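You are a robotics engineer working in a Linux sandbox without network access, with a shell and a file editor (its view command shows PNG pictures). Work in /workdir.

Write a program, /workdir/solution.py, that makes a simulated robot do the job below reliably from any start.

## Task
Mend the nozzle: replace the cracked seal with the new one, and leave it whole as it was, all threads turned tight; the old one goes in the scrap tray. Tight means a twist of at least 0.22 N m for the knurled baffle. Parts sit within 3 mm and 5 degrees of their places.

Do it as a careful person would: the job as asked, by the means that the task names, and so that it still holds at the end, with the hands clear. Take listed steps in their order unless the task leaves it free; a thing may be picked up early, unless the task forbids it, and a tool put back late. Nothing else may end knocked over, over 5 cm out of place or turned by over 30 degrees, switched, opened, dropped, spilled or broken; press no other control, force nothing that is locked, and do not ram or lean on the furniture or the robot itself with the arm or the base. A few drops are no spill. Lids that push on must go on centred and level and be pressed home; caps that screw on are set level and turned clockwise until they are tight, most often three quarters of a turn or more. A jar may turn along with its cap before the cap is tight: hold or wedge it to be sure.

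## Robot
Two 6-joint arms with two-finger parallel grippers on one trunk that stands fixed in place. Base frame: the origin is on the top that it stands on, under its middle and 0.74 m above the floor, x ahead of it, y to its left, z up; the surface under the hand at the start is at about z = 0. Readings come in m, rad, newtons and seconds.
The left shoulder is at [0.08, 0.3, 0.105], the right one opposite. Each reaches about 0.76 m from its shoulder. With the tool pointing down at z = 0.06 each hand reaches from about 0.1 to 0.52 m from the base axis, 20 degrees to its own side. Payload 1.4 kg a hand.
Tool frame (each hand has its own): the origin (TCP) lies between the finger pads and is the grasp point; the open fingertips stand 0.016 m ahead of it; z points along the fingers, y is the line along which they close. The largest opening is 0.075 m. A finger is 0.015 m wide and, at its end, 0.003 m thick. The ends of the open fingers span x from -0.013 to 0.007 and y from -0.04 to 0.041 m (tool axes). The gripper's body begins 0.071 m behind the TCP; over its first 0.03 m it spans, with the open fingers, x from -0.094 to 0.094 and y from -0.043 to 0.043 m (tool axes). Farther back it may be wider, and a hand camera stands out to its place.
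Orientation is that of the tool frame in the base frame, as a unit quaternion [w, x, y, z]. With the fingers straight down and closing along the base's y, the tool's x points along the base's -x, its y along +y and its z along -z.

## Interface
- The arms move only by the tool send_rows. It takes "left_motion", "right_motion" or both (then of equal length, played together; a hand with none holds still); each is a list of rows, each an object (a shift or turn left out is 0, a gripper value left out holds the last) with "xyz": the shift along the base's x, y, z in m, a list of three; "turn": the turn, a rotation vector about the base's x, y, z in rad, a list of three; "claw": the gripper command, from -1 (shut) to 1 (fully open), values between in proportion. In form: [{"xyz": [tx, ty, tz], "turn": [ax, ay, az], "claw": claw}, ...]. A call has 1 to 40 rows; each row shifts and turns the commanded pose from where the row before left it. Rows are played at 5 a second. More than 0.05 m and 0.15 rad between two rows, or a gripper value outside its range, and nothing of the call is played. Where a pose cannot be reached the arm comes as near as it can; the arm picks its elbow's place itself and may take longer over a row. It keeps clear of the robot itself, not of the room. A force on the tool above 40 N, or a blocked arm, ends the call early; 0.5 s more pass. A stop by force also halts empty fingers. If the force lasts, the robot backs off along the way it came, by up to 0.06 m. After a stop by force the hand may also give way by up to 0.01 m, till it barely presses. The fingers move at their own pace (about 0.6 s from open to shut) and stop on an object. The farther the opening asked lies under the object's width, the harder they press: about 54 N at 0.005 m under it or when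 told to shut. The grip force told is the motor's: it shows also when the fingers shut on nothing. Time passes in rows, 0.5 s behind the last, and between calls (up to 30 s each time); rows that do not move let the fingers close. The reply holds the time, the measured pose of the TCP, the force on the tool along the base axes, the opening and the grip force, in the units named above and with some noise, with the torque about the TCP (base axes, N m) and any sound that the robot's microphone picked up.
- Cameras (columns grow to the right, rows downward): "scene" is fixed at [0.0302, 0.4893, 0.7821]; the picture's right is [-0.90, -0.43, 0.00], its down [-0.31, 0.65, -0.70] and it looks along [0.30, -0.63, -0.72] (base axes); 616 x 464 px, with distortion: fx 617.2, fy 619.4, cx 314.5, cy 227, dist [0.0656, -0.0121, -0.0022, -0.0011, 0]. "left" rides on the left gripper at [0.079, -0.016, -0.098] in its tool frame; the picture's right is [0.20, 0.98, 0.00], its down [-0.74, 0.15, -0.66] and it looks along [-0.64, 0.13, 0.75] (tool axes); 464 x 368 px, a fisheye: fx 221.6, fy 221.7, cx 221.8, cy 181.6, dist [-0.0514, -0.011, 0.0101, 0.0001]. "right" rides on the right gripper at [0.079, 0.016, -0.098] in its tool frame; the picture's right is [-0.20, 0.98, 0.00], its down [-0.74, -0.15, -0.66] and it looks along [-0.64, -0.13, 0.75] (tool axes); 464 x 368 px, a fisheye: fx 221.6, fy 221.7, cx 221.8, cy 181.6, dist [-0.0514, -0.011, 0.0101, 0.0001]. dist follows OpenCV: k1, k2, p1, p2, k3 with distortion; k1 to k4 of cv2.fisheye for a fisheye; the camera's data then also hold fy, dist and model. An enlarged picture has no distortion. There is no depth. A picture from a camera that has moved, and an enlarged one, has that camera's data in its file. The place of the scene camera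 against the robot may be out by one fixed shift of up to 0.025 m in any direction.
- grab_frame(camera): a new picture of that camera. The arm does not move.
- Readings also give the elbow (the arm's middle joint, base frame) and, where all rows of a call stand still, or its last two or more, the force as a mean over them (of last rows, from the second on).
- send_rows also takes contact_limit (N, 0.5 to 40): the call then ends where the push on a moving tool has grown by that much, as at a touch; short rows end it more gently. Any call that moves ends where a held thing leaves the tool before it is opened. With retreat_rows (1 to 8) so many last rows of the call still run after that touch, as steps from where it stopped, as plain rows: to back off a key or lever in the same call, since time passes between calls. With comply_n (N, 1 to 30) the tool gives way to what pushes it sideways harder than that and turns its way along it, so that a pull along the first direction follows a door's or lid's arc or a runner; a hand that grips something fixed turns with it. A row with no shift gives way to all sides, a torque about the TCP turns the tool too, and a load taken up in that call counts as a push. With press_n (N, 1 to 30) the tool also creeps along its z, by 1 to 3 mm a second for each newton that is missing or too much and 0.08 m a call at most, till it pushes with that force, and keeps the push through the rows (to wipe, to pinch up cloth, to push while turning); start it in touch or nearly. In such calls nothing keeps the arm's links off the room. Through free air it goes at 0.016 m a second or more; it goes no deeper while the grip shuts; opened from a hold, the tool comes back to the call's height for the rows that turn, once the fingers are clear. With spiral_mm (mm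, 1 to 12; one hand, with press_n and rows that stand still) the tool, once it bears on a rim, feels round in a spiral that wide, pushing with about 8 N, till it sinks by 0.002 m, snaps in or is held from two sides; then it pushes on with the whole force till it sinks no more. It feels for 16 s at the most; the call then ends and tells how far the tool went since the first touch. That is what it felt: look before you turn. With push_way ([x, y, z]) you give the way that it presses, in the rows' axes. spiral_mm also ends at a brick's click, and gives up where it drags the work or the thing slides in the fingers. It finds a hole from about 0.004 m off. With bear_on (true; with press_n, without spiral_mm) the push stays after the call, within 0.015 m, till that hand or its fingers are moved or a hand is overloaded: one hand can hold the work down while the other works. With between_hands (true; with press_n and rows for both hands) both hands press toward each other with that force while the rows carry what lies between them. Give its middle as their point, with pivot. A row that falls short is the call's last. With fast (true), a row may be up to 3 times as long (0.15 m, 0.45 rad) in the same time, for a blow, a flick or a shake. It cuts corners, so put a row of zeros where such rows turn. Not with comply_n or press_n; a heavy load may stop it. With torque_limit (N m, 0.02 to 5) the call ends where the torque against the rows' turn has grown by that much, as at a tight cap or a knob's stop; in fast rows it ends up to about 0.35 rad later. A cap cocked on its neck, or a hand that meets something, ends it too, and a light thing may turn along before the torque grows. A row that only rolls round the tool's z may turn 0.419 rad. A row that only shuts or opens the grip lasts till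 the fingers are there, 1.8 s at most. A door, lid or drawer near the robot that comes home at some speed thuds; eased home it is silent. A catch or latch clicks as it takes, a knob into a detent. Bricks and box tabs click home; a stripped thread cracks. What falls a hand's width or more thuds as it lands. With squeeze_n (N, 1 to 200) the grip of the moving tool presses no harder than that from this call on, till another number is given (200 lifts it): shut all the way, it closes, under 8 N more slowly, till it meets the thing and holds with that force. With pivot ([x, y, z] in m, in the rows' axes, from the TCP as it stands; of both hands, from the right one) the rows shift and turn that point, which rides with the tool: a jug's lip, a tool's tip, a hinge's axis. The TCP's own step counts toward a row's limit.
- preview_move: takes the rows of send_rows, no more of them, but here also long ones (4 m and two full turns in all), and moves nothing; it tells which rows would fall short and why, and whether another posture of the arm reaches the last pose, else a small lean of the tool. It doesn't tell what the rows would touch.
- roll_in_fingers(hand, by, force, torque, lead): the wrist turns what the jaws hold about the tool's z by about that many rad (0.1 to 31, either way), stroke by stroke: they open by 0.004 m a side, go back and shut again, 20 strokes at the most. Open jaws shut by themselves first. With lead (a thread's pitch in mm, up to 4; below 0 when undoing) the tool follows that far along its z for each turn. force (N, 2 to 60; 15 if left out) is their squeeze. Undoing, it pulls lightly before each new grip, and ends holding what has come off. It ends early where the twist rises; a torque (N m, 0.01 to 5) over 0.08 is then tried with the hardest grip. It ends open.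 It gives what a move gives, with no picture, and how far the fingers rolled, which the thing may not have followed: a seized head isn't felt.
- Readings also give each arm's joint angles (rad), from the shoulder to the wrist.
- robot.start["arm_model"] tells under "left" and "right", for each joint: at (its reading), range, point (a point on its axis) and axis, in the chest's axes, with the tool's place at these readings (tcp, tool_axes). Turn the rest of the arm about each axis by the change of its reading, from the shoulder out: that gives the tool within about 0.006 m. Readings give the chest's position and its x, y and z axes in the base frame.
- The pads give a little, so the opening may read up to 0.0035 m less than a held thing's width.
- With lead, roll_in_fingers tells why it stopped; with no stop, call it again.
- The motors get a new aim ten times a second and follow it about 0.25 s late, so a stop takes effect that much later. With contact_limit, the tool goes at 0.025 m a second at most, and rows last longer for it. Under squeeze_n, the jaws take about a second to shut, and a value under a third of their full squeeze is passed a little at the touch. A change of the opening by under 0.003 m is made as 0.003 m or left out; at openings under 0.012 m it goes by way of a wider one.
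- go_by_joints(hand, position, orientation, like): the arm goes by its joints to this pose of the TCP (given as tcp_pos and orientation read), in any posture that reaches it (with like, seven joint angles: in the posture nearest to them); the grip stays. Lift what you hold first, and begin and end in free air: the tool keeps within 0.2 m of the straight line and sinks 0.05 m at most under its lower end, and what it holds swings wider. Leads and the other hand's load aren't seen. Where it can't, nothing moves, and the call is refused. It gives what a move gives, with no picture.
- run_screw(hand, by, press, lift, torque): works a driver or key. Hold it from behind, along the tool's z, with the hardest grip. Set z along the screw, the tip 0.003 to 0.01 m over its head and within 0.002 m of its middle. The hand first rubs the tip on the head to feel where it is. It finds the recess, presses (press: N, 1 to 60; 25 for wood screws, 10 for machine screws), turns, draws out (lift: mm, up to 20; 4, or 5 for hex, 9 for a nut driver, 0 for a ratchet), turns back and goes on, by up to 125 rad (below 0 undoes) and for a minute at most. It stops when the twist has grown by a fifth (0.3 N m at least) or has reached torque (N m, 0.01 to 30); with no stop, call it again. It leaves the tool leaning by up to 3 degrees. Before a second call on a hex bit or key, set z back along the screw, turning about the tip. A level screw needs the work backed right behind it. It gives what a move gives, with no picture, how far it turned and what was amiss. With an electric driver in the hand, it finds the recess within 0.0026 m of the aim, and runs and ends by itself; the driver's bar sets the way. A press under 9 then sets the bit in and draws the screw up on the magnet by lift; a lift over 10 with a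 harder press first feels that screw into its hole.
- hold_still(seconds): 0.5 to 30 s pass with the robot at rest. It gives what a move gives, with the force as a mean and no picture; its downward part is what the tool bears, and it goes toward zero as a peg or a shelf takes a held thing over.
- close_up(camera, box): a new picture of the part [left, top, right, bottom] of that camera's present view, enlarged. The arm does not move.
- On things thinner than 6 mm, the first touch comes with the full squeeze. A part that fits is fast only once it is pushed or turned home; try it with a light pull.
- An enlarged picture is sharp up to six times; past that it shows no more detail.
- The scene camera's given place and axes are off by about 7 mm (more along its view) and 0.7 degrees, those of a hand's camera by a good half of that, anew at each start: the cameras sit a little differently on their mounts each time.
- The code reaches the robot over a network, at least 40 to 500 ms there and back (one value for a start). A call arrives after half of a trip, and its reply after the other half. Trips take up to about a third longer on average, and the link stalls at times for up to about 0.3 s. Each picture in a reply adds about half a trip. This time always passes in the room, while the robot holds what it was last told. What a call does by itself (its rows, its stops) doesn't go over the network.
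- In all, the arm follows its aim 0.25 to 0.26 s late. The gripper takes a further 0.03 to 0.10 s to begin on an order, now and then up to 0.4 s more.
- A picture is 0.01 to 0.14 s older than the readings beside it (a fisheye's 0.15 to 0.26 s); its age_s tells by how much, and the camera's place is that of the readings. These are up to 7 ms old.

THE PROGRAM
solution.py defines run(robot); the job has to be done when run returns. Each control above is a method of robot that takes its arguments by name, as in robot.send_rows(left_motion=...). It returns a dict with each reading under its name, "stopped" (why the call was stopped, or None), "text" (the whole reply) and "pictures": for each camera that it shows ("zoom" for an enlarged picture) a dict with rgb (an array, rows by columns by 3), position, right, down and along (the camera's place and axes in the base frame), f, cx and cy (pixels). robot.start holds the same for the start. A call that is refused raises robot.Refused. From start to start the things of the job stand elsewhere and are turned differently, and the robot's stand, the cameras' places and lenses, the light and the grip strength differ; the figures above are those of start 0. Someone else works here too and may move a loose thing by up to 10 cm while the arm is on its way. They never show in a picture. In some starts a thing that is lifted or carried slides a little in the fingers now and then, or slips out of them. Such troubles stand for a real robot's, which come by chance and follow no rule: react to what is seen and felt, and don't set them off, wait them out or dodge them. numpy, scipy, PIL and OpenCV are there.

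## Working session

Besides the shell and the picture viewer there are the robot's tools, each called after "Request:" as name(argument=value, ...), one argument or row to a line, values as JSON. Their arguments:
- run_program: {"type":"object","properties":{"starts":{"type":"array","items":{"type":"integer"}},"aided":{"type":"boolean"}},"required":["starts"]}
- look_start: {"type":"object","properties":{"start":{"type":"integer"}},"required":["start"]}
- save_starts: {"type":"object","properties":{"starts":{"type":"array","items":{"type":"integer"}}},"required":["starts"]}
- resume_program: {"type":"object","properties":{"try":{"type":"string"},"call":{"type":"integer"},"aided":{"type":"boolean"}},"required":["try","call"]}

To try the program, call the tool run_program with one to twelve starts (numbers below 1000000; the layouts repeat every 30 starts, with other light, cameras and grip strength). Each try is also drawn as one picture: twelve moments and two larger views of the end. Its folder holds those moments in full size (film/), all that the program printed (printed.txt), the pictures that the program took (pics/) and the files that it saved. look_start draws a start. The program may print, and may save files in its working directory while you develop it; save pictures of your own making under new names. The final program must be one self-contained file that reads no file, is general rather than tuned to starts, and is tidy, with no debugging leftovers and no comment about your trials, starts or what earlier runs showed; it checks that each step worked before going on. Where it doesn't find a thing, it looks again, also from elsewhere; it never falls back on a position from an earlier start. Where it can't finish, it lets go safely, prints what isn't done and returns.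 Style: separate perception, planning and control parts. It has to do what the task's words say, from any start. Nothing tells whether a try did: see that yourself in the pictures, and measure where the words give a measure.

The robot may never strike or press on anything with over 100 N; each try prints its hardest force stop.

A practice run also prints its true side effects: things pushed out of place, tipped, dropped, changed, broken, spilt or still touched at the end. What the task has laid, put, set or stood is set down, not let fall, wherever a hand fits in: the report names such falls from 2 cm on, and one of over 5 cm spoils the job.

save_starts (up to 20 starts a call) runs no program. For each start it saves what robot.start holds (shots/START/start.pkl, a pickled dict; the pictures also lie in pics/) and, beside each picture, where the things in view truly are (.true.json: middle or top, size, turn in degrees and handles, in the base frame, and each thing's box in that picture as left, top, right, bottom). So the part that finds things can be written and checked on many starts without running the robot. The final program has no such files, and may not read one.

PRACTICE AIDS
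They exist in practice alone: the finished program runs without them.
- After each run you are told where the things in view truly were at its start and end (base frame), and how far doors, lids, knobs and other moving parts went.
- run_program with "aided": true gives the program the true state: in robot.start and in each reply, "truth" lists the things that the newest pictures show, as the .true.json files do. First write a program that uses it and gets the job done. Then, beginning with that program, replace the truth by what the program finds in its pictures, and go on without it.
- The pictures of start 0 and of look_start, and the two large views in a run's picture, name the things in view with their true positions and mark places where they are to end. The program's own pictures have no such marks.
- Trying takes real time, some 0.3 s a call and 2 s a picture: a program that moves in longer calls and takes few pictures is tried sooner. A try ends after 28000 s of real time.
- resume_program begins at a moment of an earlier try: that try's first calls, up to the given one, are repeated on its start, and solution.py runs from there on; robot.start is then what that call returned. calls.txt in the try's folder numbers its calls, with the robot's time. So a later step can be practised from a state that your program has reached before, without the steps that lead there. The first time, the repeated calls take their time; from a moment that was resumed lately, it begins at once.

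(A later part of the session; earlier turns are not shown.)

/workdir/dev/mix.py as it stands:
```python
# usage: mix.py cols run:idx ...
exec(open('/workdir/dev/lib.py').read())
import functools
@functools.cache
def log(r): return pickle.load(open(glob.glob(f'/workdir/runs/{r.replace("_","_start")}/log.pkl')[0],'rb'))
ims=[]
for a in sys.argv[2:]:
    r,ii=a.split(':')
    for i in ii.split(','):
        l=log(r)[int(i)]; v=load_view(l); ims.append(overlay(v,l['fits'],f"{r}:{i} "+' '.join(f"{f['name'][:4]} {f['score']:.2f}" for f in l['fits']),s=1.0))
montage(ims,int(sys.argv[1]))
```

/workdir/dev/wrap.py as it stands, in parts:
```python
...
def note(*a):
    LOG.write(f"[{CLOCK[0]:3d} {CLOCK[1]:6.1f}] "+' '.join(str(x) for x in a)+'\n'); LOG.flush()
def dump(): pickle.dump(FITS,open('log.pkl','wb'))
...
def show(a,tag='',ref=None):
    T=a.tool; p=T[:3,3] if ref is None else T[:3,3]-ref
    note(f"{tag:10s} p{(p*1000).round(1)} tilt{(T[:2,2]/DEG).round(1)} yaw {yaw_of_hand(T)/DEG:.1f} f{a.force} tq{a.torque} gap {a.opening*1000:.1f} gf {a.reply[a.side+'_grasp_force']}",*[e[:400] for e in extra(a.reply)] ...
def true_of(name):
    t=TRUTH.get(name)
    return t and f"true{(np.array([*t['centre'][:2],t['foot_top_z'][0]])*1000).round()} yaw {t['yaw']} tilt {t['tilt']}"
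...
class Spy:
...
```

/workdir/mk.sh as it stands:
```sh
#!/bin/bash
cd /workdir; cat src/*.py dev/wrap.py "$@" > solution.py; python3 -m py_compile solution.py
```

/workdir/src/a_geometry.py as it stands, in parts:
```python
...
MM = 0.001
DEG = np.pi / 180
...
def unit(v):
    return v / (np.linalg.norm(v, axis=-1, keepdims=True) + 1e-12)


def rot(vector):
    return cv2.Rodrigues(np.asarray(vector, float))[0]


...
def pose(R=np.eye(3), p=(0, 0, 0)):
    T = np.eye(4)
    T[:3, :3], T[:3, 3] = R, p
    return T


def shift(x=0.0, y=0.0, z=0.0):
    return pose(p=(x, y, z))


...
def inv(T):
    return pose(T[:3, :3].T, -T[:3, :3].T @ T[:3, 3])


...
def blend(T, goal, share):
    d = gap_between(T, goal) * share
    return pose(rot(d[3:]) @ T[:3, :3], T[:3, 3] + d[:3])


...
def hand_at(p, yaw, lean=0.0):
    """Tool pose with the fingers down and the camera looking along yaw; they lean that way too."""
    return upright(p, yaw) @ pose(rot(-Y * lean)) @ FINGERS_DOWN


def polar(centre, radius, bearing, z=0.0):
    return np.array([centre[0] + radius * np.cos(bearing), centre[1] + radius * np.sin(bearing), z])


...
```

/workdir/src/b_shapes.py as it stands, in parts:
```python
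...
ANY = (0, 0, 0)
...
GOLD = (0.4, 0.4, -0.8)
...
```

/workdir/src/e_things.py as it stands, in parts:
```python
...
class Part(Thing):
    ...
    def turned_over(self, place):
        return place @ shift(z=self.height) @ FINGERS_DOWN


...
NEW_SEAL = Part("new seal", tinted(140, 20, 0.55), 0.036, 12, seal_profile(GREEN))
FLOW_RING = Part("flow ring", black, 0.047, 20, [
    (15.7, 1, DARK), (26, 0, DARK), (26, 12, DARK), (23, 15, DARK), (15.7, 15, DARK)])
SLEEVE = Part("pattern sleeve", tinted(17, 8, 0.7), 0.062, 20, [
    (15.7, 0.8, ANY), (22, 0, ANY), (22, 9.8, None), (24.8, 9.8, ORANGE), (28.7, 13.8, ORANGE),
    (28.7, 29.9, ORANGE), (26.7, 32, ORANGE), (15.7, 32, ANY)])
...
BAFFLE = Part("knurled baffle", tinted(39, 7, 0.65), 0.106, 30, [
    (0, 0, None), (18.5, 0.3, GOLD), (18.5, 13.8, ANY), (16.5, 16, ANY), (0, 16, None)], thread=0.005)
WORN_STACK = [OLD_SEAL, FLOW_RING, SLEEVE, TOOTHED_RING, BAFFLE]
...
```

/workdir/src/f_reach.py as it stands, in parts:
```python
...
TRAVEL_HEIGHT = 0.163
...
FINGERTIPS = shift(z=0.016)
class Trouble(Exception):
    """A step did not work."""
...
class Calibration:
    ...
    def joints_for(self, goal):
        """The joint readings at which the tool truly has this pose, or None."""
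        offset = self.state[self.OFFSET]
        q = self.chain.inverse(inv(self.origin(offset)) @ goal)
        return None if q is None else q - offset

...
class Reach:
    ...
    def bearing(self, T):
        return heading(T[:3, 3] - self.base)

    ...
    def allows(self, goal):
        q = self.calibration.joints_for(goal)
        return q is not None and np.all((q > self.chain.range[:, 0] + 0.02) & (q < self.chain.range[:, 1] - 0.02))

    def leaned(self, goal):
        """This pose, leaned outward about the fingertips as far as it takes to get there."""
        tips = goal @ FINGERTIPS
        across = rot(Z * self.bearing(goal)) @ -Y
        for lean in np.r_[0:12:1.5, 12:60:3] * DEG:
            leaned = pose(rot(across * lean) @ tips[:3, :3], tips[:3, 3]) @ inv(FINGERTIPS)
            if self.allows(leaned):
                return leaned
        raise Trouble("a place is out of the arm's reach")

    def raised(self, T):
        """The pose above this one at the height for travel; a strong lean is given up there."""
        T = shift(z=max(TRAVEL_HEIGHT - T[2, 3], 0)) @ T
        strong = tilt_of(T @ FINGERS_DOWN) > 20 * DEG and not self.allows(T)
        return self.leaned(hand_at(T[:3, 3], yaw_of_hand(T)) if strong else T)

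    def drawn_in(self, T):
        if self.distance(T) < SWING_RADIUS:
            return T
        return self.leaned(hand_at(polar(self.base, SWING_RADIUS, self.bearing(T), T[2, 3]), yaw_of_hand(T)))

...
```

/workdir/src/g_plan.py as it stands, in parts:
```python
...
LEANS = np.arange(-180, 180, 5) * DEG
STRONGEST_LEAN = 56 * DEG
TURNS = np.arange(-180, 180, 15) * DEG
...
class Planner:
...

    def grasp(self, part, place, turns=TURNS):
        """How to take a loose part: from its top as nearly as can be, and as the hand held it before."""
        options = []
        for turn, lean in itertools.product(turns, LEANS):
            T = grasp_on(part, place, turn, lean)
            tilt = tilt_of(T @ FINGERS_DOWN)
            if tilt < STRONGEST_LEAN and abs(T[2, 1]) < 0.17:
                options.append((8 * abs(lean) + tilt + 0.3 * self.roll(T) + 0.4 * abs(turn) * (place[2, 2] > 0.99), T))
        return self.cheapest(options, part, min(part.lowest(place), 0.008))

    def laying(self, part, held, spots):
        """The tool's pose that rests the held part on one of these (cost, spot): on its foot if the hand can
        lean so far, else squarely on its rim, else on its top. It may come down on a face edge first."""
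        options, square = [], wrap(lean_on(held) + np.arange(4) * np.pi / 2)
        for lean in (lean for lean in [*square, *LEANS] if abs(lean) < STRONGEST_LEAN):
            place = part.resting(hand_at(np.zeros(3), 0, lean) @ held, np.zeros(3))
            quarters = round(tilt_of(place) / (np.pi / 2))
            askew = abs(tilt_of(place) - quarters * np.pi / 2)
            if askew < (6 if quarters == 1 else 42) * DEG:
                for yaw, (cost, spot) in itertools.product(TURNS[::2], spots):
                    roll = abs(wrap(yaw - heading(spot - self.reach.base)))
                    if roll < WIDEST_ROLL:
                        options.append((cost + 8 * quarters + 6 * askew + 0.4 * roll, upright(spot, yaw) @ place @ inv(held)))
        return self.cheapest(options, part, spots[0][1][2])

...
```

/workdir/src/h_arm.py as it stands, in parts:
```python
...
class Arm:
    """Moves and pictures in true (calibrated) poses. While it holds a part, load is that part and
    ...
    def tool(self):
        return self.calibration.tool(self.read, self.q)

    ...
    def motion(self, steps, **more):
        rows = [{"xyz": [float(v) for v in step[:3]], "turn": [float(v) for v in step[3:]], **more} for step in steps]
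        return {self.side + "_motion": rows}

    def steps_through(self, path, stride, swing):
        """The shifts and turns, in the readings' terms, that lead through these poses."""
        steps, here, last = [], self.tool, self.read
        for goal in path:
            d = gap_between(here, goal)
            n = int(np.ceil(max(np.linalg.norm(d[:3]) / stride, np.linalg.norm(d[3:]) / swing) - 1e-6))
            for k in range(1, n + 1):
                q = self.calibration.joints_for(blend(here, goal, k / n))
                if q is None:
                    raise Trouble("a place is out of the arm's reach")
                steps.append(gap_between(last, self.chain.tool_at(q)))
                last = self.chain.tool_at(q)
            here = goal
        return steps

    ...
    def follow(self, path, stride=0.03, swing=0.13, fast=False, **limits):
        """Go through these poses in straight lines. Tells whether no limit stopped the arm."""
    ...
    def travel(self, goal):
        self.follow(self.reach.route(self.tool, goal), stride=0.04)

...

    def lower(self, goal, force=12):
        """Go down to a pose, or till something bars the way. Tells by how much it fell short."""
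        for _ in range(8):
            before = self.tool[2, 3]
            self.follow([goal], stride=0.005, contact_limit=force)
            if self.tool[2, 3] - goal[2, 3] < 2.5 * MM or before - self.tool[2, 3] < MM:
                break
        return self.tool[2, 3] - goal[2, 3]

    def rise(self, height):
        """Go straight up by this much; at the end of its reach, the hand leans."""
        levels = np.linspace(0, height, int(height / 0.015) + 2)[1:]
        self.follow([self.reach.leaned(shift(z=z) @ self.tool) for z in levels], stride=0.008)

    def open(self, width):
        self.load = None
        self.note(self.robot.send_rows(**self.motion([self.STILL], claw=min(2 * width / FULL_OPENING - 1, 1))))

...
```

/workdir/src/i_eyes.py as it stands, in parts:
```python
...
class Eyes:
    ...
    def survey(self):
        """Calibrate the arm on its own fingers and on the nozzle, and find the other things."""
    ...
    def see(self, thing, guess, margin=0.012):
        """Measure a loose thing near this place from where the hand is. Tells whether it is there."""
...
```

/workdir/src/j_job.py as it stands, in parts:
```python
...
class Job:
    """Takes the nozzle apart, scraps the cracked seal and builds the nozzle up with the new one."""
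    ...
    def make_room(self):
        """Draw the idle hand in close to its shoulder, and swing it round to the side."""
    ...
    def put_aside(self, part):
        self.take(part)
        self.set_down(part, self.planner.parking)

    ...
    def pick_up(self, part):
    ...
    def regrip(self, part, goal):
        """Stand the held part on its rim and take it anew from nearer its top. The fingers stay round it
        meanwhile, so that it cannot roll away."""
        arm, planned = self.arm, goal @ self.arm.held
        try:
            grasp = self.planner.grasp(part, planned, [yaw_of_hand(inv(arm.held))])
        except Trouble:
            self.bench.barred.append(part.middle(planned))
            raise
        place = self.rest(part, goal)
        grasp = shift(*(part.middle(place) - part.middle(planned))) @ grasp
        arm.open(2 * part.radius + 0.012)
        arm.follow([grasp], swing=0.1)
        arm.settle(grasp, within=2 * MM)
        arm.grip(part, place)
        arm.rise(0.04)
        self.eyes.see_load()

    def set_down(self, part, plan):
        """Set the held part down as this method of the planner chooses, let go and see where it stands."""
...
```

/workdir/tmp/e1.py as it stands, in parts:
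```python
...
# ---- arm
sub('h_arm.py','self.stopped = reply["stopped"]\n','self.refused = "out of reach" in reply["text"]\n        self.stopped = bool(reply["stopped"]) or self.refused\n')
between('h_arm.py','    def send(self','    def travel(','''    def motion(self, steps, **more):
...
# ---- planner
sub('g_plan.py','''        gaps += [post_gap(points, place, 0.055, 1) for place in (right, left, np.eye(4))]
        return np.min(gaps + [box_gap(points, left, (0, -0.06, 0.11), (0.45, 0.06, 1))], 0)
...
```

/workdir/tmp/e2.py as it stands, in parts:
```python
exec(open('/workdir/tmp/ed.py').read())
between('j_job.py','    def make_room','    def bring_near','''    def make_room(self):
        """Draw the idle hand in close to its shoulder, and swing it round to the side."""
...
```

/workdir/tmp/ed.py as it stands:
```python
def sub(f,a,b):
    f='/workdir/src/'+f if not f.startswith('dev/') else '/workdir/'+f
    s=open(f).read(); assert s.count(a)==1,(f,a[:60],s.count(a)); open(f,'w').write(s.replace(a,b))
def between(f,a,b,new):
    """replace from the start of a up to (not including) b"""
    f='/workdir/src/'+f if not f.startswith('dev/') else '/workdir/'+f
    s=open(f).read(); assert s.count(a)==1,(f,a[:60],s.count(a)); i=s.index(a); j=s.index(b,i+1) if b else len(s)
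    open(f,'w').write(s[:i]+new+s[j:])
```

```bash
cd /workdir && for s in 14 2 9; do tail -12 runs/026_start$s/dev.txt | head -9 | cut -c1-250; echo; done
```

```text
[ 66  114.8] == regrip new seal
[ 71  126.0] short 6.0  p[ 159.3 -125.1   26.6] tilt[-18.9 -32.9] yaw 59.8 f[3.3 5.6 3.8] tq[-0.05 -0.02  0.03] gap 43.3 gf 9.9
[ 76  133.9] grip       p[ 152.7 -136.8   31.5] tilt[4.9 8.5] yaw 60.2 f[-1.6 -2.6 -0.3] tq[ 0.07 -0.04 -0.01] gap 43.3 gf 15.6
[ 79  136.0] == regrip new seal
[ 80  136.0]    plan 23 cpu 0.1 [213.5 -40.3  25.1] tilt[-23.8 -40.5] yaw 60
[ 83  143.7]    stop send_rows {'fast': False, 'contact_limit': 12} ['stopped in row 9 (right hand): the force on the tool changed'] z 0.0303 f [-1.7, -2.2, 0.1] gap 0.0433
[ 84  145.0]    stop send_rows {'fast': False, 'contact_limit': 12} ['stopped in row 3 (right hand): the force on the tool changed'] z 0.0302 f [0.3, -0.5, 3.8] gap 0.0433
[ 84  145.0] short 5.2  p[215.8 -36.7  30.3] tilt[ 6.2 10.5] yaw 60.1 f[ 0.3 -0.5  3.8] tq[ 0.04  0.03 -0.03] gap 43.3 gf 10.4 stopped in row 3 (right hand): the force on the tool changed by as much as was asked; the commanded pose now lies on the ro
[ 86  148.8]    stop send_rows {'fast': False} ['stops so far: 1, the hardest at 61 N', 'stopped in row 9 (right hand): the force on the tool passed '] z 0.0199 f [0.5, -4.5, 3.2] gap 0.0569

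[ 57  104.1] short 1.0  p[164.2 -77.7  20.5] tilt[31.7 30.4] yaw 43.9 f[ 0.2 -2.8 -1.8] tq[ 0.08 -0.01  0.02] gap 62.6 gf 0.0 stopped in row 4 (right hand): the force on the tool changed by as much as was asked; the commanded pose now lies on the row
[ 62  110.7] grip       p[164.  -72.6  19.7] tilt[31.1 31.5] yaw 44.5 f[-2.  -2.6  2.1] tq[-0.07 -0.04 -0.07] gap 43.9 gf 13.4
[ 63  112.6] == set_down new seal
[ 64  112.6]    plan 6540 cpu 0.4 [ 156.  -107.8   25.4] tilt[-0.  36.5] yaw 90
[ 64  112.6] == regrip new seal
[ 65  112.6]    preview  row 5 (row 5: the arm would meet the robot's body; short by 0
[ 66  112.6]    plan 23 cpu 0.1 [ 156.1 -124.7   25.6] tilt[  0.6 -43.9] yaw 91
[ 70  124.1] short 8.0  p[ 154.5 -113.7   29.4] tilt[ -0.  -38.6] yaw 90.2 f[-0.8 -0.3  7.1] tq[-0.05 -0.07  0.  ] gap 43.9 gf 12.8
[ 72  129.2]    stop send_rows {'fast': False} ['stops so far: 1, the hardest at 55 N', 'stopped in row 16 (right hand): the force on the tool passed'] z 0.0144 f [-2.6, -3.7, 7.7] gap 0.0567

[ 55  100.5] grip       p[236.7  19.5  24.7] tilt[22.  38.2] yaw 60.0 f[-0.3 -1.1  2.7] tq[-0.02  0.12 -0.01] gap 44.0 gf 8.7
[ 56  102.7] == set_down new seal
[ 57  102.7]    plan 7005 cpu 4.3 [195.1  17.2  28.3] tilt[-32.   18.5] yaw 150
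[ 57  102.7] == regrip new seal
[ 58  102.7]    plan 23 cpu 0.1 [208.3   9.5  25.1] tilt[ 40.6 -23.6] yaw 150
[ 61  117.4]    stop send_rows {'fast': False, 'contact_limit': 12} ['stopped in row 10 (right hand): the force on the tool change'] z 0.049 f [-0.9, -1.9, 1.3] gap 0.0432
[ 62  119.2]    stop send_rows {'fast': False, 'contact_limit': 12} ['stopped in row 5 (right hand): the force on the tool changed'] z 0.0493 f [0.1, -3.4, 1.0] gap 0.0432
[ 62  119.2] short 15.2 p[196.4  12.9  39.5] tilt[ 33.3 -19.6] yaw 150.2 f[ 0.1 -3.4  1. ] tq[0.14 0.18 0.03] gap 43.2 gf 13.0 stopped in row 5 (right hand): the force on the tool changed by as much as was asked; the commanded pose now lies on the ro
[ 66  128.2] grip       p[209.3   5.   35.9] tilt[-40.9  23.4] yaw 150.0 f[2.3 2.9 0.6] tq[-0.11  0.04 -0.03] gap 43.2 gf 15.0
```

```bash
cd /workdir && cat > dev/t6.py <<'E'
def run(robot):
    r=Spy(robot); a=Arm(r,'right')
    for lean,yaw in ((0,0),(-36,90)):
        T=lambda z: hand_at(np.array([.2,-.45,z]),(yaw-45)*DEG,lean*DEG)
        a.travel(T(.06)); show(a,'over')
        for k in range(16):
            a.note(r.send_rows(**a.motion([np.array([0,0,-.004,0,0,0]),a.STILL,a.STILL,a.STILL]))); note(k,round(a.read[2,3]*1000,1),a.force)
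            if a.force[2]>22: break
        for k in range(2):
            a.note(r.send_rows(**a.motion([a.STILL]*3))); note('still',round(a.read[2,3]*1000,1),a.force)
        for k in range(5):
            a.note(r.send_rows(**a.motion([np.array([0,0,.004,0,0,0]),a.STILL,a.STILL,a.STILL]))); note('up',round(a.read[2,3]*1000,1),a.force)
E
./mk.sh dev/t6.py
```

```text
(no output)
```

Request:
run_program(
  starts=[2],
  aided=true,
)

```text
start 2: the program ran to its end; ended at 58 s after 37 calls; force stops 0; side effects: none; picture: runs/027_start2/film.png
truly, at the start (base frame, m): new seal middle [0.267, 0.148, 0.006], turned -107.0 degrees; flow ring middle [0.28, -0.065, 0.054], turned -90.0 degrees; pattern sleeve middle [0.28, -0.065, 0.078], turned -90.0 degrees; toothed ring middle [0.28, -0.065, 0.1], turned -90.0 degrees; knurled baffle middle [0.28, -0.065, 0.114], turned -90.0 degrees; cracked seal middle [0.28, -0.065, 0.042], turned -90.0 degrees; scrap tray top [0.285, -0.305, 0.004], turned -90.0 degrees; scrap tray middle [0.285, -0.305, 0.015], turned -90.0 degrees; leaflet middle [0.501, 0.031, 0.133], turned -101.0 degrees
truly, at the end (base frame, m): new seal middle [0.267, 0.148, 0.006], turned -107.0 degrees; flow ring middle [0.28, -0.065, 0.054], turned -90.0 degrees; pattern sleeve middle [0.28, -0.065, 0.078], turned -90.0 degrees; toothed ring middle [0.28, -0.065, 0.1], turned -90.0 degrees; knurled baffle middle [0.28, -0.065, 0.114], turned -90.0 degrees; cracked seal middle [0.28, -0.065, 0.042], turned -90.0 degrees; scrap tray top [0.282, -0.305, 0.004], turned -90.0 degrees; scrap tray middle [0.282, -0.305, 0.015], turned -90.0 degrees; leaflet middle [0.501, 0.031, 0.133], turned -101.0 degrees
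```

```bash
cd /workdir && cut -c14-75 runs/027_start2/dev.txt | awk '{printf "%s | ", $0} NR%3==0{print ""}'
```

```text
over       p[ 196.6 -448.3   62.4] tilt[-0.3  0.1] yaw -45.5 f | 0 57.7 [0.4 0.6 2. ] | 1 53.9 [-0.2 -0.4  2.8] | 
2 49.3 [-0.1  0.3  2. ] | 3 45.2 [-0.8  0.1  2.3] | 4 41.3 [-0.2  0.1  1.6] | 
5 37.5 [-0.1  0.6  1.5] | 6 33.1 [-0.4 -0.6  2.8] | 7 29.2 [0.1 0.3 2.6] | 
8 25.2 [-0.8  0.8  1.6] | 9 21.3 [0.3 0.6 2.8] | 10 17.3 [-0.8 -0.1  3.1] | 
11 16.6 [ 3.6 -2.1 15.5] | 12 15.1 [ 4.9  1.5 24.4] | still 15.1 [ 2.4  0.5 23.2] | 
still 15.1 [ 3.8  1.1 24.2] | up 16.4 [ 5.   0.2 16.9] | up 17.4 [-1.2  1.1  1.8] | 
up 19.0 [-0.6 -0.7 -2.4] | up 22.7 [ 0.4 -0.3 -2.6] | up 26.4 [ 1.2  0.9 -1.8] | 
over       p[ 199.2 -447.3   61.4] tilt[-24.4 -22.9] yaw 45.2  | 0 57.9 [ 0.6 -1.1  1.4] | 1 54.1 [-0.8 -0.5  1.9] | 
2 49.8 [ 0.5 -0.4  2.2] | 3 46.2 [-1.1 -0.6  1.2] | 4 42.1 [-0.8  0.   3.8] | 
5 41.4 [ 2.5 -1.2 14.7] | 6 41.9 [ 2.9 -4.8 19.4] | 7 40.5 [ 6.4 -1.5 27.8] | 
still 40.4 [ 6.5 -1.5 26.4] | still 40.4 [ 5.4 -2.  24.8] | up 41.6 [ 5.7 -1.3 17.1] | 
up 41.6 [ 4.9 -0.6 10.4] | up 42.0 [ 3.1 -0.3 -0.3] | up 43.5 [ 1.   0.9 -2.6] | 
up 47.3 [ 3.  -0.8 -1.4] | 
```

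```bash
cd /workdir && cat > tmp/e.py <<'E'
exec(open('/workdir/tmp/ed.py').read())
between('h_arm.py','    def lower(self','    def rise(','''    def lower(self, goal, force=12):
        """Go down to a pose, or till something bars the way, and then bear on that only lightly.
        Tells by how much it fell short."""
        beyond = 0.0
        for _ in range(8):
            before = self.tool[2, 3]
            free = self.follow([goal], stride=0.005, contact_limit=force)
            short = self.tool[2, 3] - goal[2, 3]
            beyond = beyond + short if free else 0.0
            if short < 2.5 * MM or before - self.tool[2, 3] < MM:
                break
        if beyond > 4 * MM:
            self.follow([shift(z=beyond - 3 * MM) @ self.tool], stride=0.005)
        return short

''')
between('f_reach.py','    def leaned(self','    def drawn_in','''    def leaned(self, goal):
        """This pose, leaned outward or straightened about the fingertips as far as it takes to get there."""
        tips = goal @ FINGERTIPS
        across, slant = rot(Z * self.bearing(goal)) @ -Y, np.cross(Z, tips[:3, 2])
        changes = itertools.product(np.r_[0:12:1.5, 12:60:3] * DEG, np.arange(0, np.linalg.norm(slant) + 1e-9, 0.12))
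        for lean, straighten in sorted(changes, key=sum):
            leaned = pose(rot(across * lean) @ rot(unit(slant) * straighten) @ tips[:3, :3], tips[:3, 3]) @ inv(FINGERTIPS)
            if self.allows(leaned):
                return leaned
        raise Trouble("a place is out of the arm's reach")

    def raised(self, T):
        return self.leaned(shift(z=max(TRAVEL_HEIGHT - T[2, 3], 0)) @ T)

''')
sub('g_plan.py','def grasp(self, part, place, turns=TURNS):','def grasp(self, part, place, turns=TURNS):')
sub('g_plan.py','''        options = []
        for turn, lean in itertools.product(turns, LEANS):''','''        options, steepest = [], STRONGEST_LEAN if abs(place[2, 2]) > 0.5 else 32 * DEG
        for turn, lean in itertools.product(turns, LEANS):''')
sub('g_plan.py','if tilt < STRONGEST_LEAN and abs(T[2, 1])','if tilt < steepest and abs(T[2, 1])')
sub('g_plan.py','(6 if quarters == 1 else 42) * DEG','(6 if quarters == 1 else 45) * DEG')
sub('g_plan.py','STRONGEST_LEAN = 56 * DEG','STRONGEST_LEAN = 52 * DEG')
sub('j_job.py','''        arm.follow([grasp], swing=0.1)
''','''        arm.follow([shift(z=4 * MM) @ grasp], swing=0.1)
''')
E
python3 tmp/e.py; python3 - <<'E'
exec(open('/workdir/dev/lib.py').read())
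T=hand_at((0,0,0),1,.7); s=np.cross(Z,T[:3,2]); print((rot(unit(s)*.7)@T[:3,:3])[:,2])
E
./mk.sh dev/t5.py
```

```text
[ 0.  0. -1.]
```

Request:
run_program(
  starts=[14,2,9],
  aided=true,
)

```text
start 14: the program ran to its end; ended at 744 s after 435 calls; force stops 0; side effects: none; picture: runs/028_start14/film.png
truly, at the start (base frame, m): new seal middle [0.368, -0.246, 0.006], turned -36.0 degrees; flow ring middle [0.315, -0.131, 0.054], turned -45.0 degrees; pattern sleeve middle [0.315, -0.131, 0.078], turned -45.0 degrees; toothed ring middle [0.315, -0.131, 0.1], turned -45.0 degrees; knurled baffle middle [0.315, -0.131, 0.114], turned -45.0 degrees; cracked seal middle [0.315, -0.131, 0.042], turned -45.0 degrees; scrap tray top [0.488, -0.297, 0.004], turned -45.0 degrees; scrap tray middle [0.488, -0.297, 0.015], turned -45.0 degrees; leaflet middle [0.507, 0.064, 0.133], turned -65.0 degrees
truly, at the end (base frame, m):

start 2: the program ran to its end; ended at 65 s after 31 calls; force stops 0; side effects: none; picture: runs/028_start2/film.png
truly, at the start (base frame, m): new seal middle [0.267, 0.148, 0.006], turned -107.0 degrees; flow ring middle [0.28, -0.065, 0.054], turned -90.0 degrees; pattern sleeve middle [0.28, -0.065, 0.078], turned -90.0 degrees; toothed ring middle [0.28, -0.065, 0.1], turned -90.0 degrees; knurled baffle middle [0.28, -0.065, 0.114], turned -90.0 degrees; cracked seal middle [0.28, -0.065, 0.042], turned -90.0 degrees; scrap tray top [0.285, -0.305, 0.004], turned -90.0 degrees; scrap tray middle [0.285, -0.305, 0.015], turned -90.0 degrees; leaflet middle [0.501, 0.031, 0.133], turned -101.0 degrees
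truly, at the end (base frame, m): new seal middle [0.267, 0.148, 0.006], turned -107.0 degrees; flow ring middle [0.28, -0.065, 0.054], turned -90.0 degrees; pattern sleeve middle [0.28, -0.065, 0.078], turned -90.0 degrees; toothed ring middle [0.28, -0.065, 0.1], turned -90.0 degrees; knurled baffle middle [0.28, -0.065, 0.114], turned -90.0 degrees; cracked seal middle [0.28, -0.065, 0.042], turned -90.0 degrees; scrap tray top [0.285, -0.305, 0.004], turned -90.0 degrees; leaflet middle [0.501, 0.031, 0.133], turned -101.0 degrees; gauge rest middle [0.325, 0.8, 0.01], turned -90.0 degrees

start 9: the program ran to its end; ended at 185 s after 103 calls; force stops 0; side effects: nz seal is still touched; picture: runs/028_start9/film.png
truly, at the start (base frame, m): new seal middle [0.115, -0.064, 0.006], turned 129.0 degrees; flow ring middle [0.23, -0.115, 0.054], turned -90.0 degrees; pattern sleeve middle [0.23, -0.115, 0.078], turned -90.0 degrees; toothed ring middle [0.23, -0.115, 0.1], turned -90.0 degrees; knurled baffle middle [0.23, -0.115, 0.114], turned -90.0 degrees; cracked seal middle [0.23, -0.115, 0.042], turned -90.0 degrees; scrap tray top [0.235, -0.355, 0.004], turned -90.0 degrees; scrap tray middle [0.235, -0.355, 0.015], turned -90.0 degrees; leaflet middle [0.514, -0.057, 0.133], turned -106.0 degrees
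truly, at the end (base frame, m): new seal middle [0.183, 0.025, 0.043], turned 134.0 degrees; flow ring middle [0.23, -0.115, 0.054], turned -90.0 degrees; pattern sleeve middle [0.23, -0.115, 0.078], turned -90.0 degrees; toothed ring middle [0.23, -0.115, 0.1], turned -90.0 degrees; knurled baffle middle [0.23, -0.115, 0.114], turned -90.0 degrees; cracked seal middle [0.23, -0.115, 0.042], turned -90.0 degrees; scrap tray top [0.235, -0.355, 0.004], turned -90.0 degrees; leaflet middle [0.514, -0.057, 0.133], turned -106.0 degrees; gauge rest middle [0.275, 0.75, 0.01], turned -90.0 degrees; scrap tray middle [0.235, -0.355, 0.015], turned -90.0 degrees
```

```bash
cd /workdir && for s in 14 2 9; do grep -h ">>>>\|plan .*cpu [1-9]\|!!" runs/028_start$s/dev.txt | cut -c1-120; echo; done
```

```text
[ 83  146.3] >>>> flipped? true[178. -96.   0.] yaw -15.0 tilt 180
[125  206.1] >>>> upright? true[ 159. -131.    0.] yaw -15.0 tilt 0
[223  406.8] >>>> flipped? true[ 278. -275.    0.] yaw -72.0 tilt 180
[266  466.2] >>>> upright? true[ 263. -276.    0.] yaw -126.0 tilt 0
[307  522.6]    plan 7098 cpu 2.1 [197.9 -37.5  26.8] tilt[-18.1  31.4] yaw 120
[322  551.7]    plan 5070 cpu 1.4 [201.3 -43.3  20.2] tilt[-16.4  28.5] yaw 120
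[331  569.7] >>>> flipped? true[205. -47.   0.] yaw 15.0 tilt 180
[354  599.3]    plan 6591 cpu 1.6 [205.2 -47.4  29.3] tilt[-16.8  29. ] yaw 120
[377  643.5] >>>> upright? true[206. -45.   0.] yaw -52.0 tilt 0
[412  699.3]    plan 5950 cpu 2.1 [ 337.1 -325.9   31.9] tilt[ 18.3 -31.6] yaw -60
[435  744.0] >>>> flipped? true[ 337. -328.   31.] yaw -153.0 tilt 90
[435  744.0] >>>> trouble RuntimeError()

[ 31   64.5] !! pick_up a place is out of the arm's reach
[ 31   64.5] !! put_aside a place is out of the arm's reach
[ 31   64.5] >>>> trouble Trouble("a place is out of the arm's reach")

[ 57  101.7]    plan 6636 cpu 3.8 [341.8 -61.3  27.2] tilt[-18.2  31.5] yaw 120
[ 70  129.0]    plan 4740 cpu 2.0 [185.2  24.   21.7] tilt[32.9 -0. ] yaw -0
[ 80  154.1] >>>> flipped? true[183.  25.   0.] yaw 134.0 tilt 180
[103  184.5] !! put_aside the new seal cannot be made out between the fingers
[103  184.5] >>>> trouble Trouble('the new seal cannot be made out between the fingers')
```

```bash
cd /workdir && tail -7 runs/028_start2/dev.txt | head -5| cut -c1-200; echo; tail -12 runs/028_start9/dev.txt | cut -c1-200; echo; tail -16 runs/028_start14/dev.txt | grep -v "stop send" | cut -c1-170; python3 - <<'E'
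import pickle
for s in (9,14): print(len(pickle.load(open(f'/workdir/runs/028_start{s}/log.pkl','rb'))))
E
```

```text
[ 26   57.5]    dq [ 0.01  0.29  0.35 -1.08 -0.53  0.7 ] nozzle [280.  -64.6   0.3] tilt[0. 0.] yaw -90 true[280. -65.  47.] yaw -90.0 tilt 0 leaflet [407.5  47.9   0.3] tilt[0. 0.] yaw -10 true[501. 
[ 26   57.5] == put_aside new seal
[ 26   57.5] == pick_up new seal
[ 30   64.5]    fit #12 new seal 0.87 [265.8 150.7   2.4] tilt[-0.2 -0.5] yaw 65 true[267. 148.   0.] yaw -107.0 tilt 0
[ 31   64.5] !! pick_up a place is out of the arm's reach

[ 86  163.4] == put_aside new seal
[ 86  163.4] == pick_up new seal
[ 88  164.6]    plan 504 cpu 0.1 [179.   20.6  25.1] tilt[-11.6 -43.1] yaw 75
[ 90  169.5]    fit #21 new seal 0.87 [179.9  29.3  21.1] tilt[-0.3  1.8] yaw -180 true[183.  25.   0.] yaw 134.0 tilt 180
[ 91  169.5]    plan 504 cpu 0.0 [178.6  24.3  26.8] tilt[-11.1 -43.5] yaw 74
[ 93  172.1]    fit #22 new seal 0.77 [179.8  29.1  20.5] tilt[-0.8  1.4] yaw -180 true[183.  25.   0.] yaw 134.0 tilt 180
[ 94  172.1]    plan 504 cpu 0.0 [178.4  24.1  26.3] tilt[-10.8 -43.3] yaw 74
[ 96  175.5] short -0.6 p[177.5  24.7  25.7] tilt[10.6 43.4] yaw 75.4 f[-0.5  0.   2.7] tq[-0.09  0.01  0.03] gap 63.2 gf 0.1
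[101  182.4] grip       p[178.3  26.   27.4] tilt[10.7 43.4] yaw 75.2 f[ 0.  -1.4 -0.1] tq[ 0.07 -0.05  0.06] gap 44.2 gf 9.9
[103  184.5]    fit #23 new seal 0.45 [178.2  26.6  59. ] tilt[-1.4  0.7] yaw 180 true[183.  25.  38.] yaw 134.0 tilt 180
[103  184.5] !! put_aside the new seal cannot be made out between the fingers
[103  184.5] >>>> trouble Trouble('the new seal cannot be made out between the fingers')

[400  680.8] == pick_up pattern sleeve
[402  682.0]    plan 504 cpu 0.1 [ 212.2 -209.2   17.4] tilt[-11.3 -42.2] yaw 74
[404  687.4]    plan 504 cpu 0.0 [ 212.2 -209.2   17.4] tilt[-11.3 -42.2] yaw 74
[406  689.2]    plan 504 cpu 0.1 [ 212.2 -209.2   17.4] tilt[-11.3 -42.2] yaw 74
[409  694.2] short 0.0  p[ 211.6 -208.7   17.4] tilt[10.9 42.4] yaw 75.1 f[ 0.1 -2.1  2.7] tq[0.   0.01 0.  ] gap 74.5 gf 0.2
[410  697.2] grip       p[ 212.2 -207.1   18.1] tilt[11.1 42.5] yaw 75.1 f[ 0.4 -0.7  0.7] tq[ 0.01 -0.07  0.05] gap 56.2 gf 16.2
[411  699.3] == set_down pattern sleeve
[412  699.3]    plan 5950 cpu 2.1 [ 337.1 -325.9   31.9] tilt[ 18.3 -31.6] yaw -60
[412  699.3] == regrip pattern sleeve
[413  699.3]    plan 13 cpu 0.1 [ 331.2 -315.6   33.4] tilt[-14.3  24.8] yaw -60
[418  715.7] short 3.1  p[ 335.4 -325.3   31.3] tilt[-19.  32.] yaw -60.1 f[1.  0.2 0.4] tq[-0.01 -0.03 -0.05] gap 55.8 gf 16.0
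[423  724.6] grip       p[ 329.9 -317.1   33.4] tilt[ 14.3 -25.2] yaw -60.5 f[-3.1  0.1  0.4] tq[-0.04 -0.01 -0.02] gap 54.6 gf 16.1
[426  726.7]    plan 4675 cpu 0.9 [ 337.2 -326.    31.1] tilt[ 18.4 -31.9] yaw -60
[432  740.5] short 0.4  p[ 339.7 -329.    30.7] tilt[-17.5  30.7] yaw -59.7 f[ 3.2 -2.   0.1] tq[ 0.12  0.13 -0.03] gap 54.6 gf 16.5
[435  744.0] >>>> flipped? true[ 337. -328.   31.] yaw -153.0 tilt 90
[435  744.0] >>>> trouble RuntimeError()
24
70
```

```bash
cd /workdir && python3 dev/mix.py 4 028_9:21,22,23 028_14:67,68,69 028_14:22,23; python3 - <<'E'
import cv2
i=cv2.imread('/workdir/tmp/a.png'); cv2.imwrite('/workdir/tmp/a.png',cv2.resize(i,None,fx=.8,fy=.8,interpolation=cv2.INTER_AREA))
E
```

```text
(no output)
```

View /workdir/tmp/a.png

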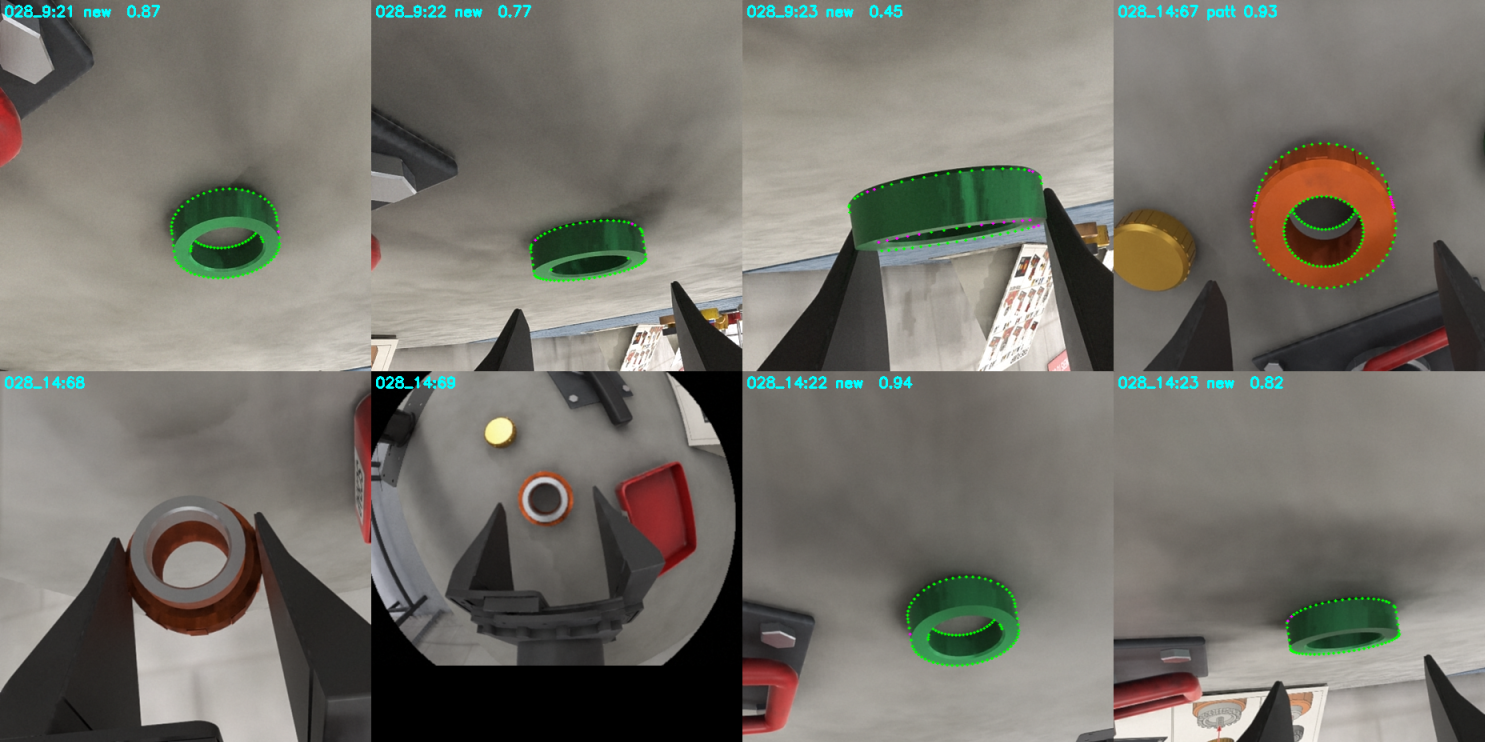

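```bash
cd /workdir && cat > tmp/e.py <<'E'
exec(open('/workdir/tmp/ed.py').read())
sub('h_arm.py','''                q = self.calibration.joints_for(blend(here, goal, k / n))
                if q is None:
                    raise Trouble("a place is out of the arm's reach")
''','''                q = self.calibration.joints_for(blend(here, goal, k / n))
                if q is None:
                    q = self.calibration.joints_for(self.reach.leaned(blend(here, goal, k / n)))
''')
sub('e_things.py','(0, 0, None), (18.5, 0.3, GOLD)','(0, 0, None), (4.9, 0, ANY), (18.5, 0.01, GOLD)') if 0 else None
E
python3 tmp/e.py
cat > dev/t5.py <<'E'
LIMIT[0]=3000
def shots(job,part,place):
    a=job.arm
    for h,back in ((.163,.02),(.09,0),(.045,0)):
        b=job.reach.bearing(place); a.travel(job.reach.leaned(hand_at(polar(place[:3,3],-back,b,h),b))) if h>.1 else a.follow([job.reach.leaned(hand_at(polar(place[:3,3],0,b,h),b))])
        job.eyes.see(part,place,.02); place=job.bench.places.get(part,place)
def flip(job,part):
    a=job.arm; b=job.bench; shots(job,part,b.places[part])
    b.places[part]=part.turned_over(b.places[part]); see,sl=job.eyes.see,job.eyes.see_load
    def fake(p,g,*x): b.places[p]=g; return True
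    job.eyes.see=fake; job.eyes.see_load=lambda:None
    try: job.pick_up(part); job.set_down(part,job.planner.parking)
    finally: job.eyes.see,job.eyes.see_load=see,sl
    shots(job,part,part.turned_over(b.places[part])); note('>>>> flipped?',true_of(part.name))
    if part in (FLOW_RING,SLEEVE): job.put_aside(part); note('>>>> upright?',true_of(part.name))
def run(robot):
    job=Job(Spy(robot)); job.make_room(); job.eyes.survey(); globals()['SURE']=.35
    try:
      for part in [NEW_SEAL]+WORN_STACK[:0:-1]:
        job.put_aside(part); flip(job,part)
    except Exception as e: note('>>>> trouble',repr(e))
    finally: dump()
E
./mk.sh dev/t5.py
```

```text
(no output)
```

Request:
run_program(
  starts=[11,2,19],
  aided=true,
)

```text
start 11: the program ran to its end; ended at 494 s after 292 calls; force stops 0; side effects: none; picture: runs/029_start11/film.png
truly, at the start (base frame, m): new seal middle [0.147, 0.111, 0.006], turned 16.0 degrees; flow ring middle [0.28, -0.065, 0.054], turned -90.0 degrees; pattern sleeve middle [0.28, -0.065, 0.078], turned -90.0 degrees; toothed ring middle [0.28, -0.065, 0.1], turned -90.0 degrees; knurled baffle middle [0.28, -0.065, 0.114], turned -90.0 degrees; cracked seal middle [0.28, -0.065, 0.042], turned -90.0 degrees; scrap tray top [0.285, -0.305, 0.004], turned -90.0 degrees; scrap tray middle [0.285, -0.305, 0.015], turned -90.0 degrees; leaflet middle [0.585, -0.045, 0.133], turned -90.0 degrees
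truly, at the end (base frame, m): new seal middle [0.173, -0.06, 0.006], turned -47.0 degrees; flow ring middle [0.28, -0.065, 0.055], turned -90.0 degrees; pattern sleeve middle [0.156, -0.15, 0.016], turned -75.0 degrees; toothed ring middle [0.187, 0.044, 0.006], turned 135.0 degrees; knurled baffle middle [0.398, -0.149, 0.008], turned 135.0 degrees; cracked seal middle [0.28, -0.065, 0.042], turned -90.0 degrees; scrap tray middle [0.285, -0.305, 0.015], turned -90.0 degrees; gauge rest middle [0.325, 0.8, 0.01], turned -90.0 degrees; leaflet middle [0.585, -0.045, 0.133], turned -90.0 degrees

start 2: the program ran to its end; ended at 544 s after 310 calls; force stops 0; side effects: nz sleeve is still touched; picture: runs/029_start2/film.png
truly, at the start (base frame, m): new seal middle [0.267, 0.148, 0.006], turned -107.0 degrees; flow ring middle [0.28, -0.065, 0.054], turned -90.0 degrees; pattern sleeve middle [0.28, -0.065, 0.078], turned -90.0 degrees; toothed ring middle [0.28, -0.065, 0.1], turned -90.0 degrees; knurled baffle middle [0.28, -0.065, 0.114], turned -90.0 degrees; cracked seal middle [0.28, -0.065, 0.042], turned -90.0 degrees; scrap tray top [0.285, -0.305, 0.004], turned -90.0 degrees; scrap tray middle [0.285, -0.305, 0.015], turned -90.0 degrees; leaflet middle [0.501, 0.031, 0.133], turned -101.0 degrees
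truly, at the end (base frame, m): new seal middle [0.157, -0.086, 0.006], turned 141.0 degrees; flow ring middle [0.28, -0.065, 0.055], turned -90.0 degrees; pattern sleeve middle [0.09, -0.116, 0.028], turned -67.0 degrees; toothed ring middle [0.171, -0.174, 0.006], turned 105.0 degrees; knurled baffle middle [0.19, 0.03, 0.008], turned 163.0 degrees; cracked seal middle [0.28, -0.065, 0.042], turned -90.0 degrees; scrap tray top [0.285, -0.305, 0.004], turned -90.0 degrees; scrap tray middle [0.285, -0.305, 0.015], turned -90.0 degrees; gauge rest middle [0.325, 0.8, 0.01], turned -90.0 degrees

start 19: the program ran to its end; ended at 144 s after 83 calls; force stops 0; side effects: nz seal is still touched; nozzle leaflet is still touched; picture: runs/029_start19/film.png
truly, at the start (base frame, m): new seal middle [0.379, -0.094, 0.006], turned 168.0 degrees; flow ring middle [0.23, -0.115, 0.054], turned -90.0 degrees; pattern sleeve middle [0.23, -0.115, 0.078], turned -90.0 degrees; toothed ring middle [0.23, -0.115, 0.1], turned -90.0 degrees; knurled baffle middle [0.23, -0.115, 0.114], turned -90.0 degrees; cracked seal middle [0.23, -0.115, 0.042], turned -90.0 degrees; scrap tray top [0.235, -0.355, 0.004], turned -90.0 degrees; scrap tray middle [0.235, -0.355, 0.015], turned -90.0 degrees; leaflet middle [0.552, -0.046, 0.133], turned -86.0 degrees
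truly, at the end (base frame, m): new seal middle [0.357, -0.251, 0.043], turned 68.0 degrees; flow ring middle [0.23, -0.115, 0.054], turned -90.0 degrees; pattern sleeve middle [0.23, -0.115, 0.078], turned -90.0 degrees; toothed ring middle [0.23, -0.115, 0.1], turned -90.0 degrees; knurled baffle middle [0.23, -0.115, 0.114], turned -90.0 degrees; cracked seal middle [0.23, -0.115, 0.042], turned -90.0 degrees; scrap tray top [0.235, -0.355, 0.004], turned -90.0 degrees; scrap tray middle [0.235, -0.355, 0.015], turned -90.0 degrees; leaflet middle [0.553, -0.046, 0.133], turned -86.0 degrees
```

```bash
cd /workdir && for s in 11 2 19; do grep -h ">>>>\|plan .*cpu [3-9]\|!!" runs/029_start$s/dev.txt | cut -c1-120; echo; done
```

```text
[ 95  146.9] >>>> flipped? true[173. -60.   0.] yaw -47.0 tilt 180
[196  347.2] >>>> flipped? true[ 398. -149.    0.] yaw 135.0 tilt 180
[239  408.1]    plan 5978 cpu 3.2 [170.1  53.7  28.3] tilt[-31.7  18.3] yaw 150
[263  454.2] >>>> flipped? true[187.  44.   0.] yaw 135.0 tilt 180
[292  494.3] !! pick_up the arm was stopped on its way
[292  494.3] >>>> trouble Trouble('the arm was stopped on its way')

[ 95  157.3] >>>> flipped? true[157. -86.   0.] yaw 141.0 tilt 180
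[208  382.6] >>>> flipped? true[190.  30.   0.] yaw 163.0 tilt 180
[267  475.5] >>>> flipped? true[ 171. -174.    0.] yaw 105.0 tilt 180
[310  544.0] !! regrip the fingers did not get hold of the pattern sleeve
[310  544.0] !! set_down the fingers did not get hold of the pattern sleeve
[310  544.0] >>>> trouble Trouble('the fingers did not get hold of the pattern sleeve')

[ 83  143.7] !! set_down the arm was stopped on its way
[ 83  143.7] >>>> trouble Trouble('the arm was stopped on its way')
```

```bash
cd /workdir && tail -7 runs/029_start11/dev.txt | head -5| cut -c1-220; echo; tail -11 runs/029_start2/dev.txt | head -8| cut -c1-200; echo; tail -10 runs/029_start19/dev.txt | head -8| cut -c1-220; grep " dq " runs/029_start19/dev.txt | cut -c120-; python3 - <<'E'
import cv2,glob,numpy as np
ims=[cv2.imread(sorted(glob.glob(f'/workdir/runs/029_start{s}/film/*'))[-1]) for s in (11,2,19)]
cv2.imwrite('/workdir/tmp/a.png',np.hstack([i[:,50:590] for i in ims]))
E
```

```text
[286  486.0] == pick_up pattern sleeve
[288  486.9]    preview  row 6 (row 6: the arm would meet the robot's body; short by 0
[289  486.9]    plan 504 cpu 0.2 [ 157.  -151.    16.5] tilt[ 11.6 -42.3] yaw 105
[291  492.6]    plan 504 cpu 0.1 [ 150.6 -147.3   16.5] tilt[-42.2 -11.4] yaw 15
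[292  494.3]    text ["right hand out of reach, approached as far as the arm can: row 3 (row 3: the arm would meet the robot's body; short by 0.002 m and 0.122 rad)"]

[296  515.0]    plan 504 cpu 0.2 [108.9  69.8  20.8] tilt[ 20.5 -35.4] yaw 120
[298  518.9] short 0.1  p[108.4  69.3  20.8] tilt[-20.7  35.4] yaw 120.3 f[-0.4 -2.   6.1] tq[ 0.   -0.22 -0.19] gap 74.5 gf 0.1
[299  521.4] grip       p[107.8  70.5  20.9] tilt[-20.8  35.5] yaw 120.5 f[ 0.4 -1.5  1.7] tq[-0.11  0.07  0.01] gap 54.7 gf 17.2
[300  523.4] == set_down pattern sleeve
[301  523.4]    plan 4425 cpu 0.5 [  85.6 -119.1   33.6] tilt[31.9 18.4] yaw 30
[301  523.4] == regrip pattern sleeve
[302  523.4]    plan 13 cpu 0.1 [  75.6 -124.8   34. ] tilt[-24.6 -14.2] yaw 30
[307  537.0] short 3.9  p[  83.1 -120.8   33.9] tilt[-32.4 -19. ] yaw 29.9 f[ 0.7  0.4 -1. ] tq[0.   0.08 0.02] gap 54.7 gf 16.3

[ 67  111.2] == set_down new seal
[ 68  111.2]    plan 7770 cpu 0.4 [114.7 -60.3  24.8] tilt[18.1 31.3] yaw 60
[ 68  111.2] == regrip new seal
[ 69  111.2]    plan 13 cpu 0.1 [106.3 -74.9  27.2] tilt[-14.5 -24.7] yaw 60
[ 75  126.0] short 1.2  p[116.  -59.6  26.5] tilt[-18.  -30.9] yaw 59.6 f[-0.4  1.9 -2.4] tq[ 0.07 -0.04 -0.07] gap 44.3 gf 13.6
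[ 79  133.4] grip       p[108.6 -74.2  28.6] tilt[14.7 24.9] yaw 59.2 f[-0.3  1.8  1. ] tq[-0.08  0.    0.02] gap 44.5 gf 9.4
[ 81  135.5]    plan 6105 cpu 0.7 [ 339.  -252.    19.1] tilt[32.9  0. ] yaw 0
[ 83  143.7]    text ['right hand out of reach, approached as far as the arm can: row 1 (row 1: joint 4 at its end (1 is at the shoulder); short by 0.003 m and 0.035 rad)']
115.   47.] yaw -90.0 tilt 0 leaflet [467.1 -52.6  -2.1] tilt[0. 0.] yaw 7 true[552. -46.   0.] yaw -86.0 tilt 0
```

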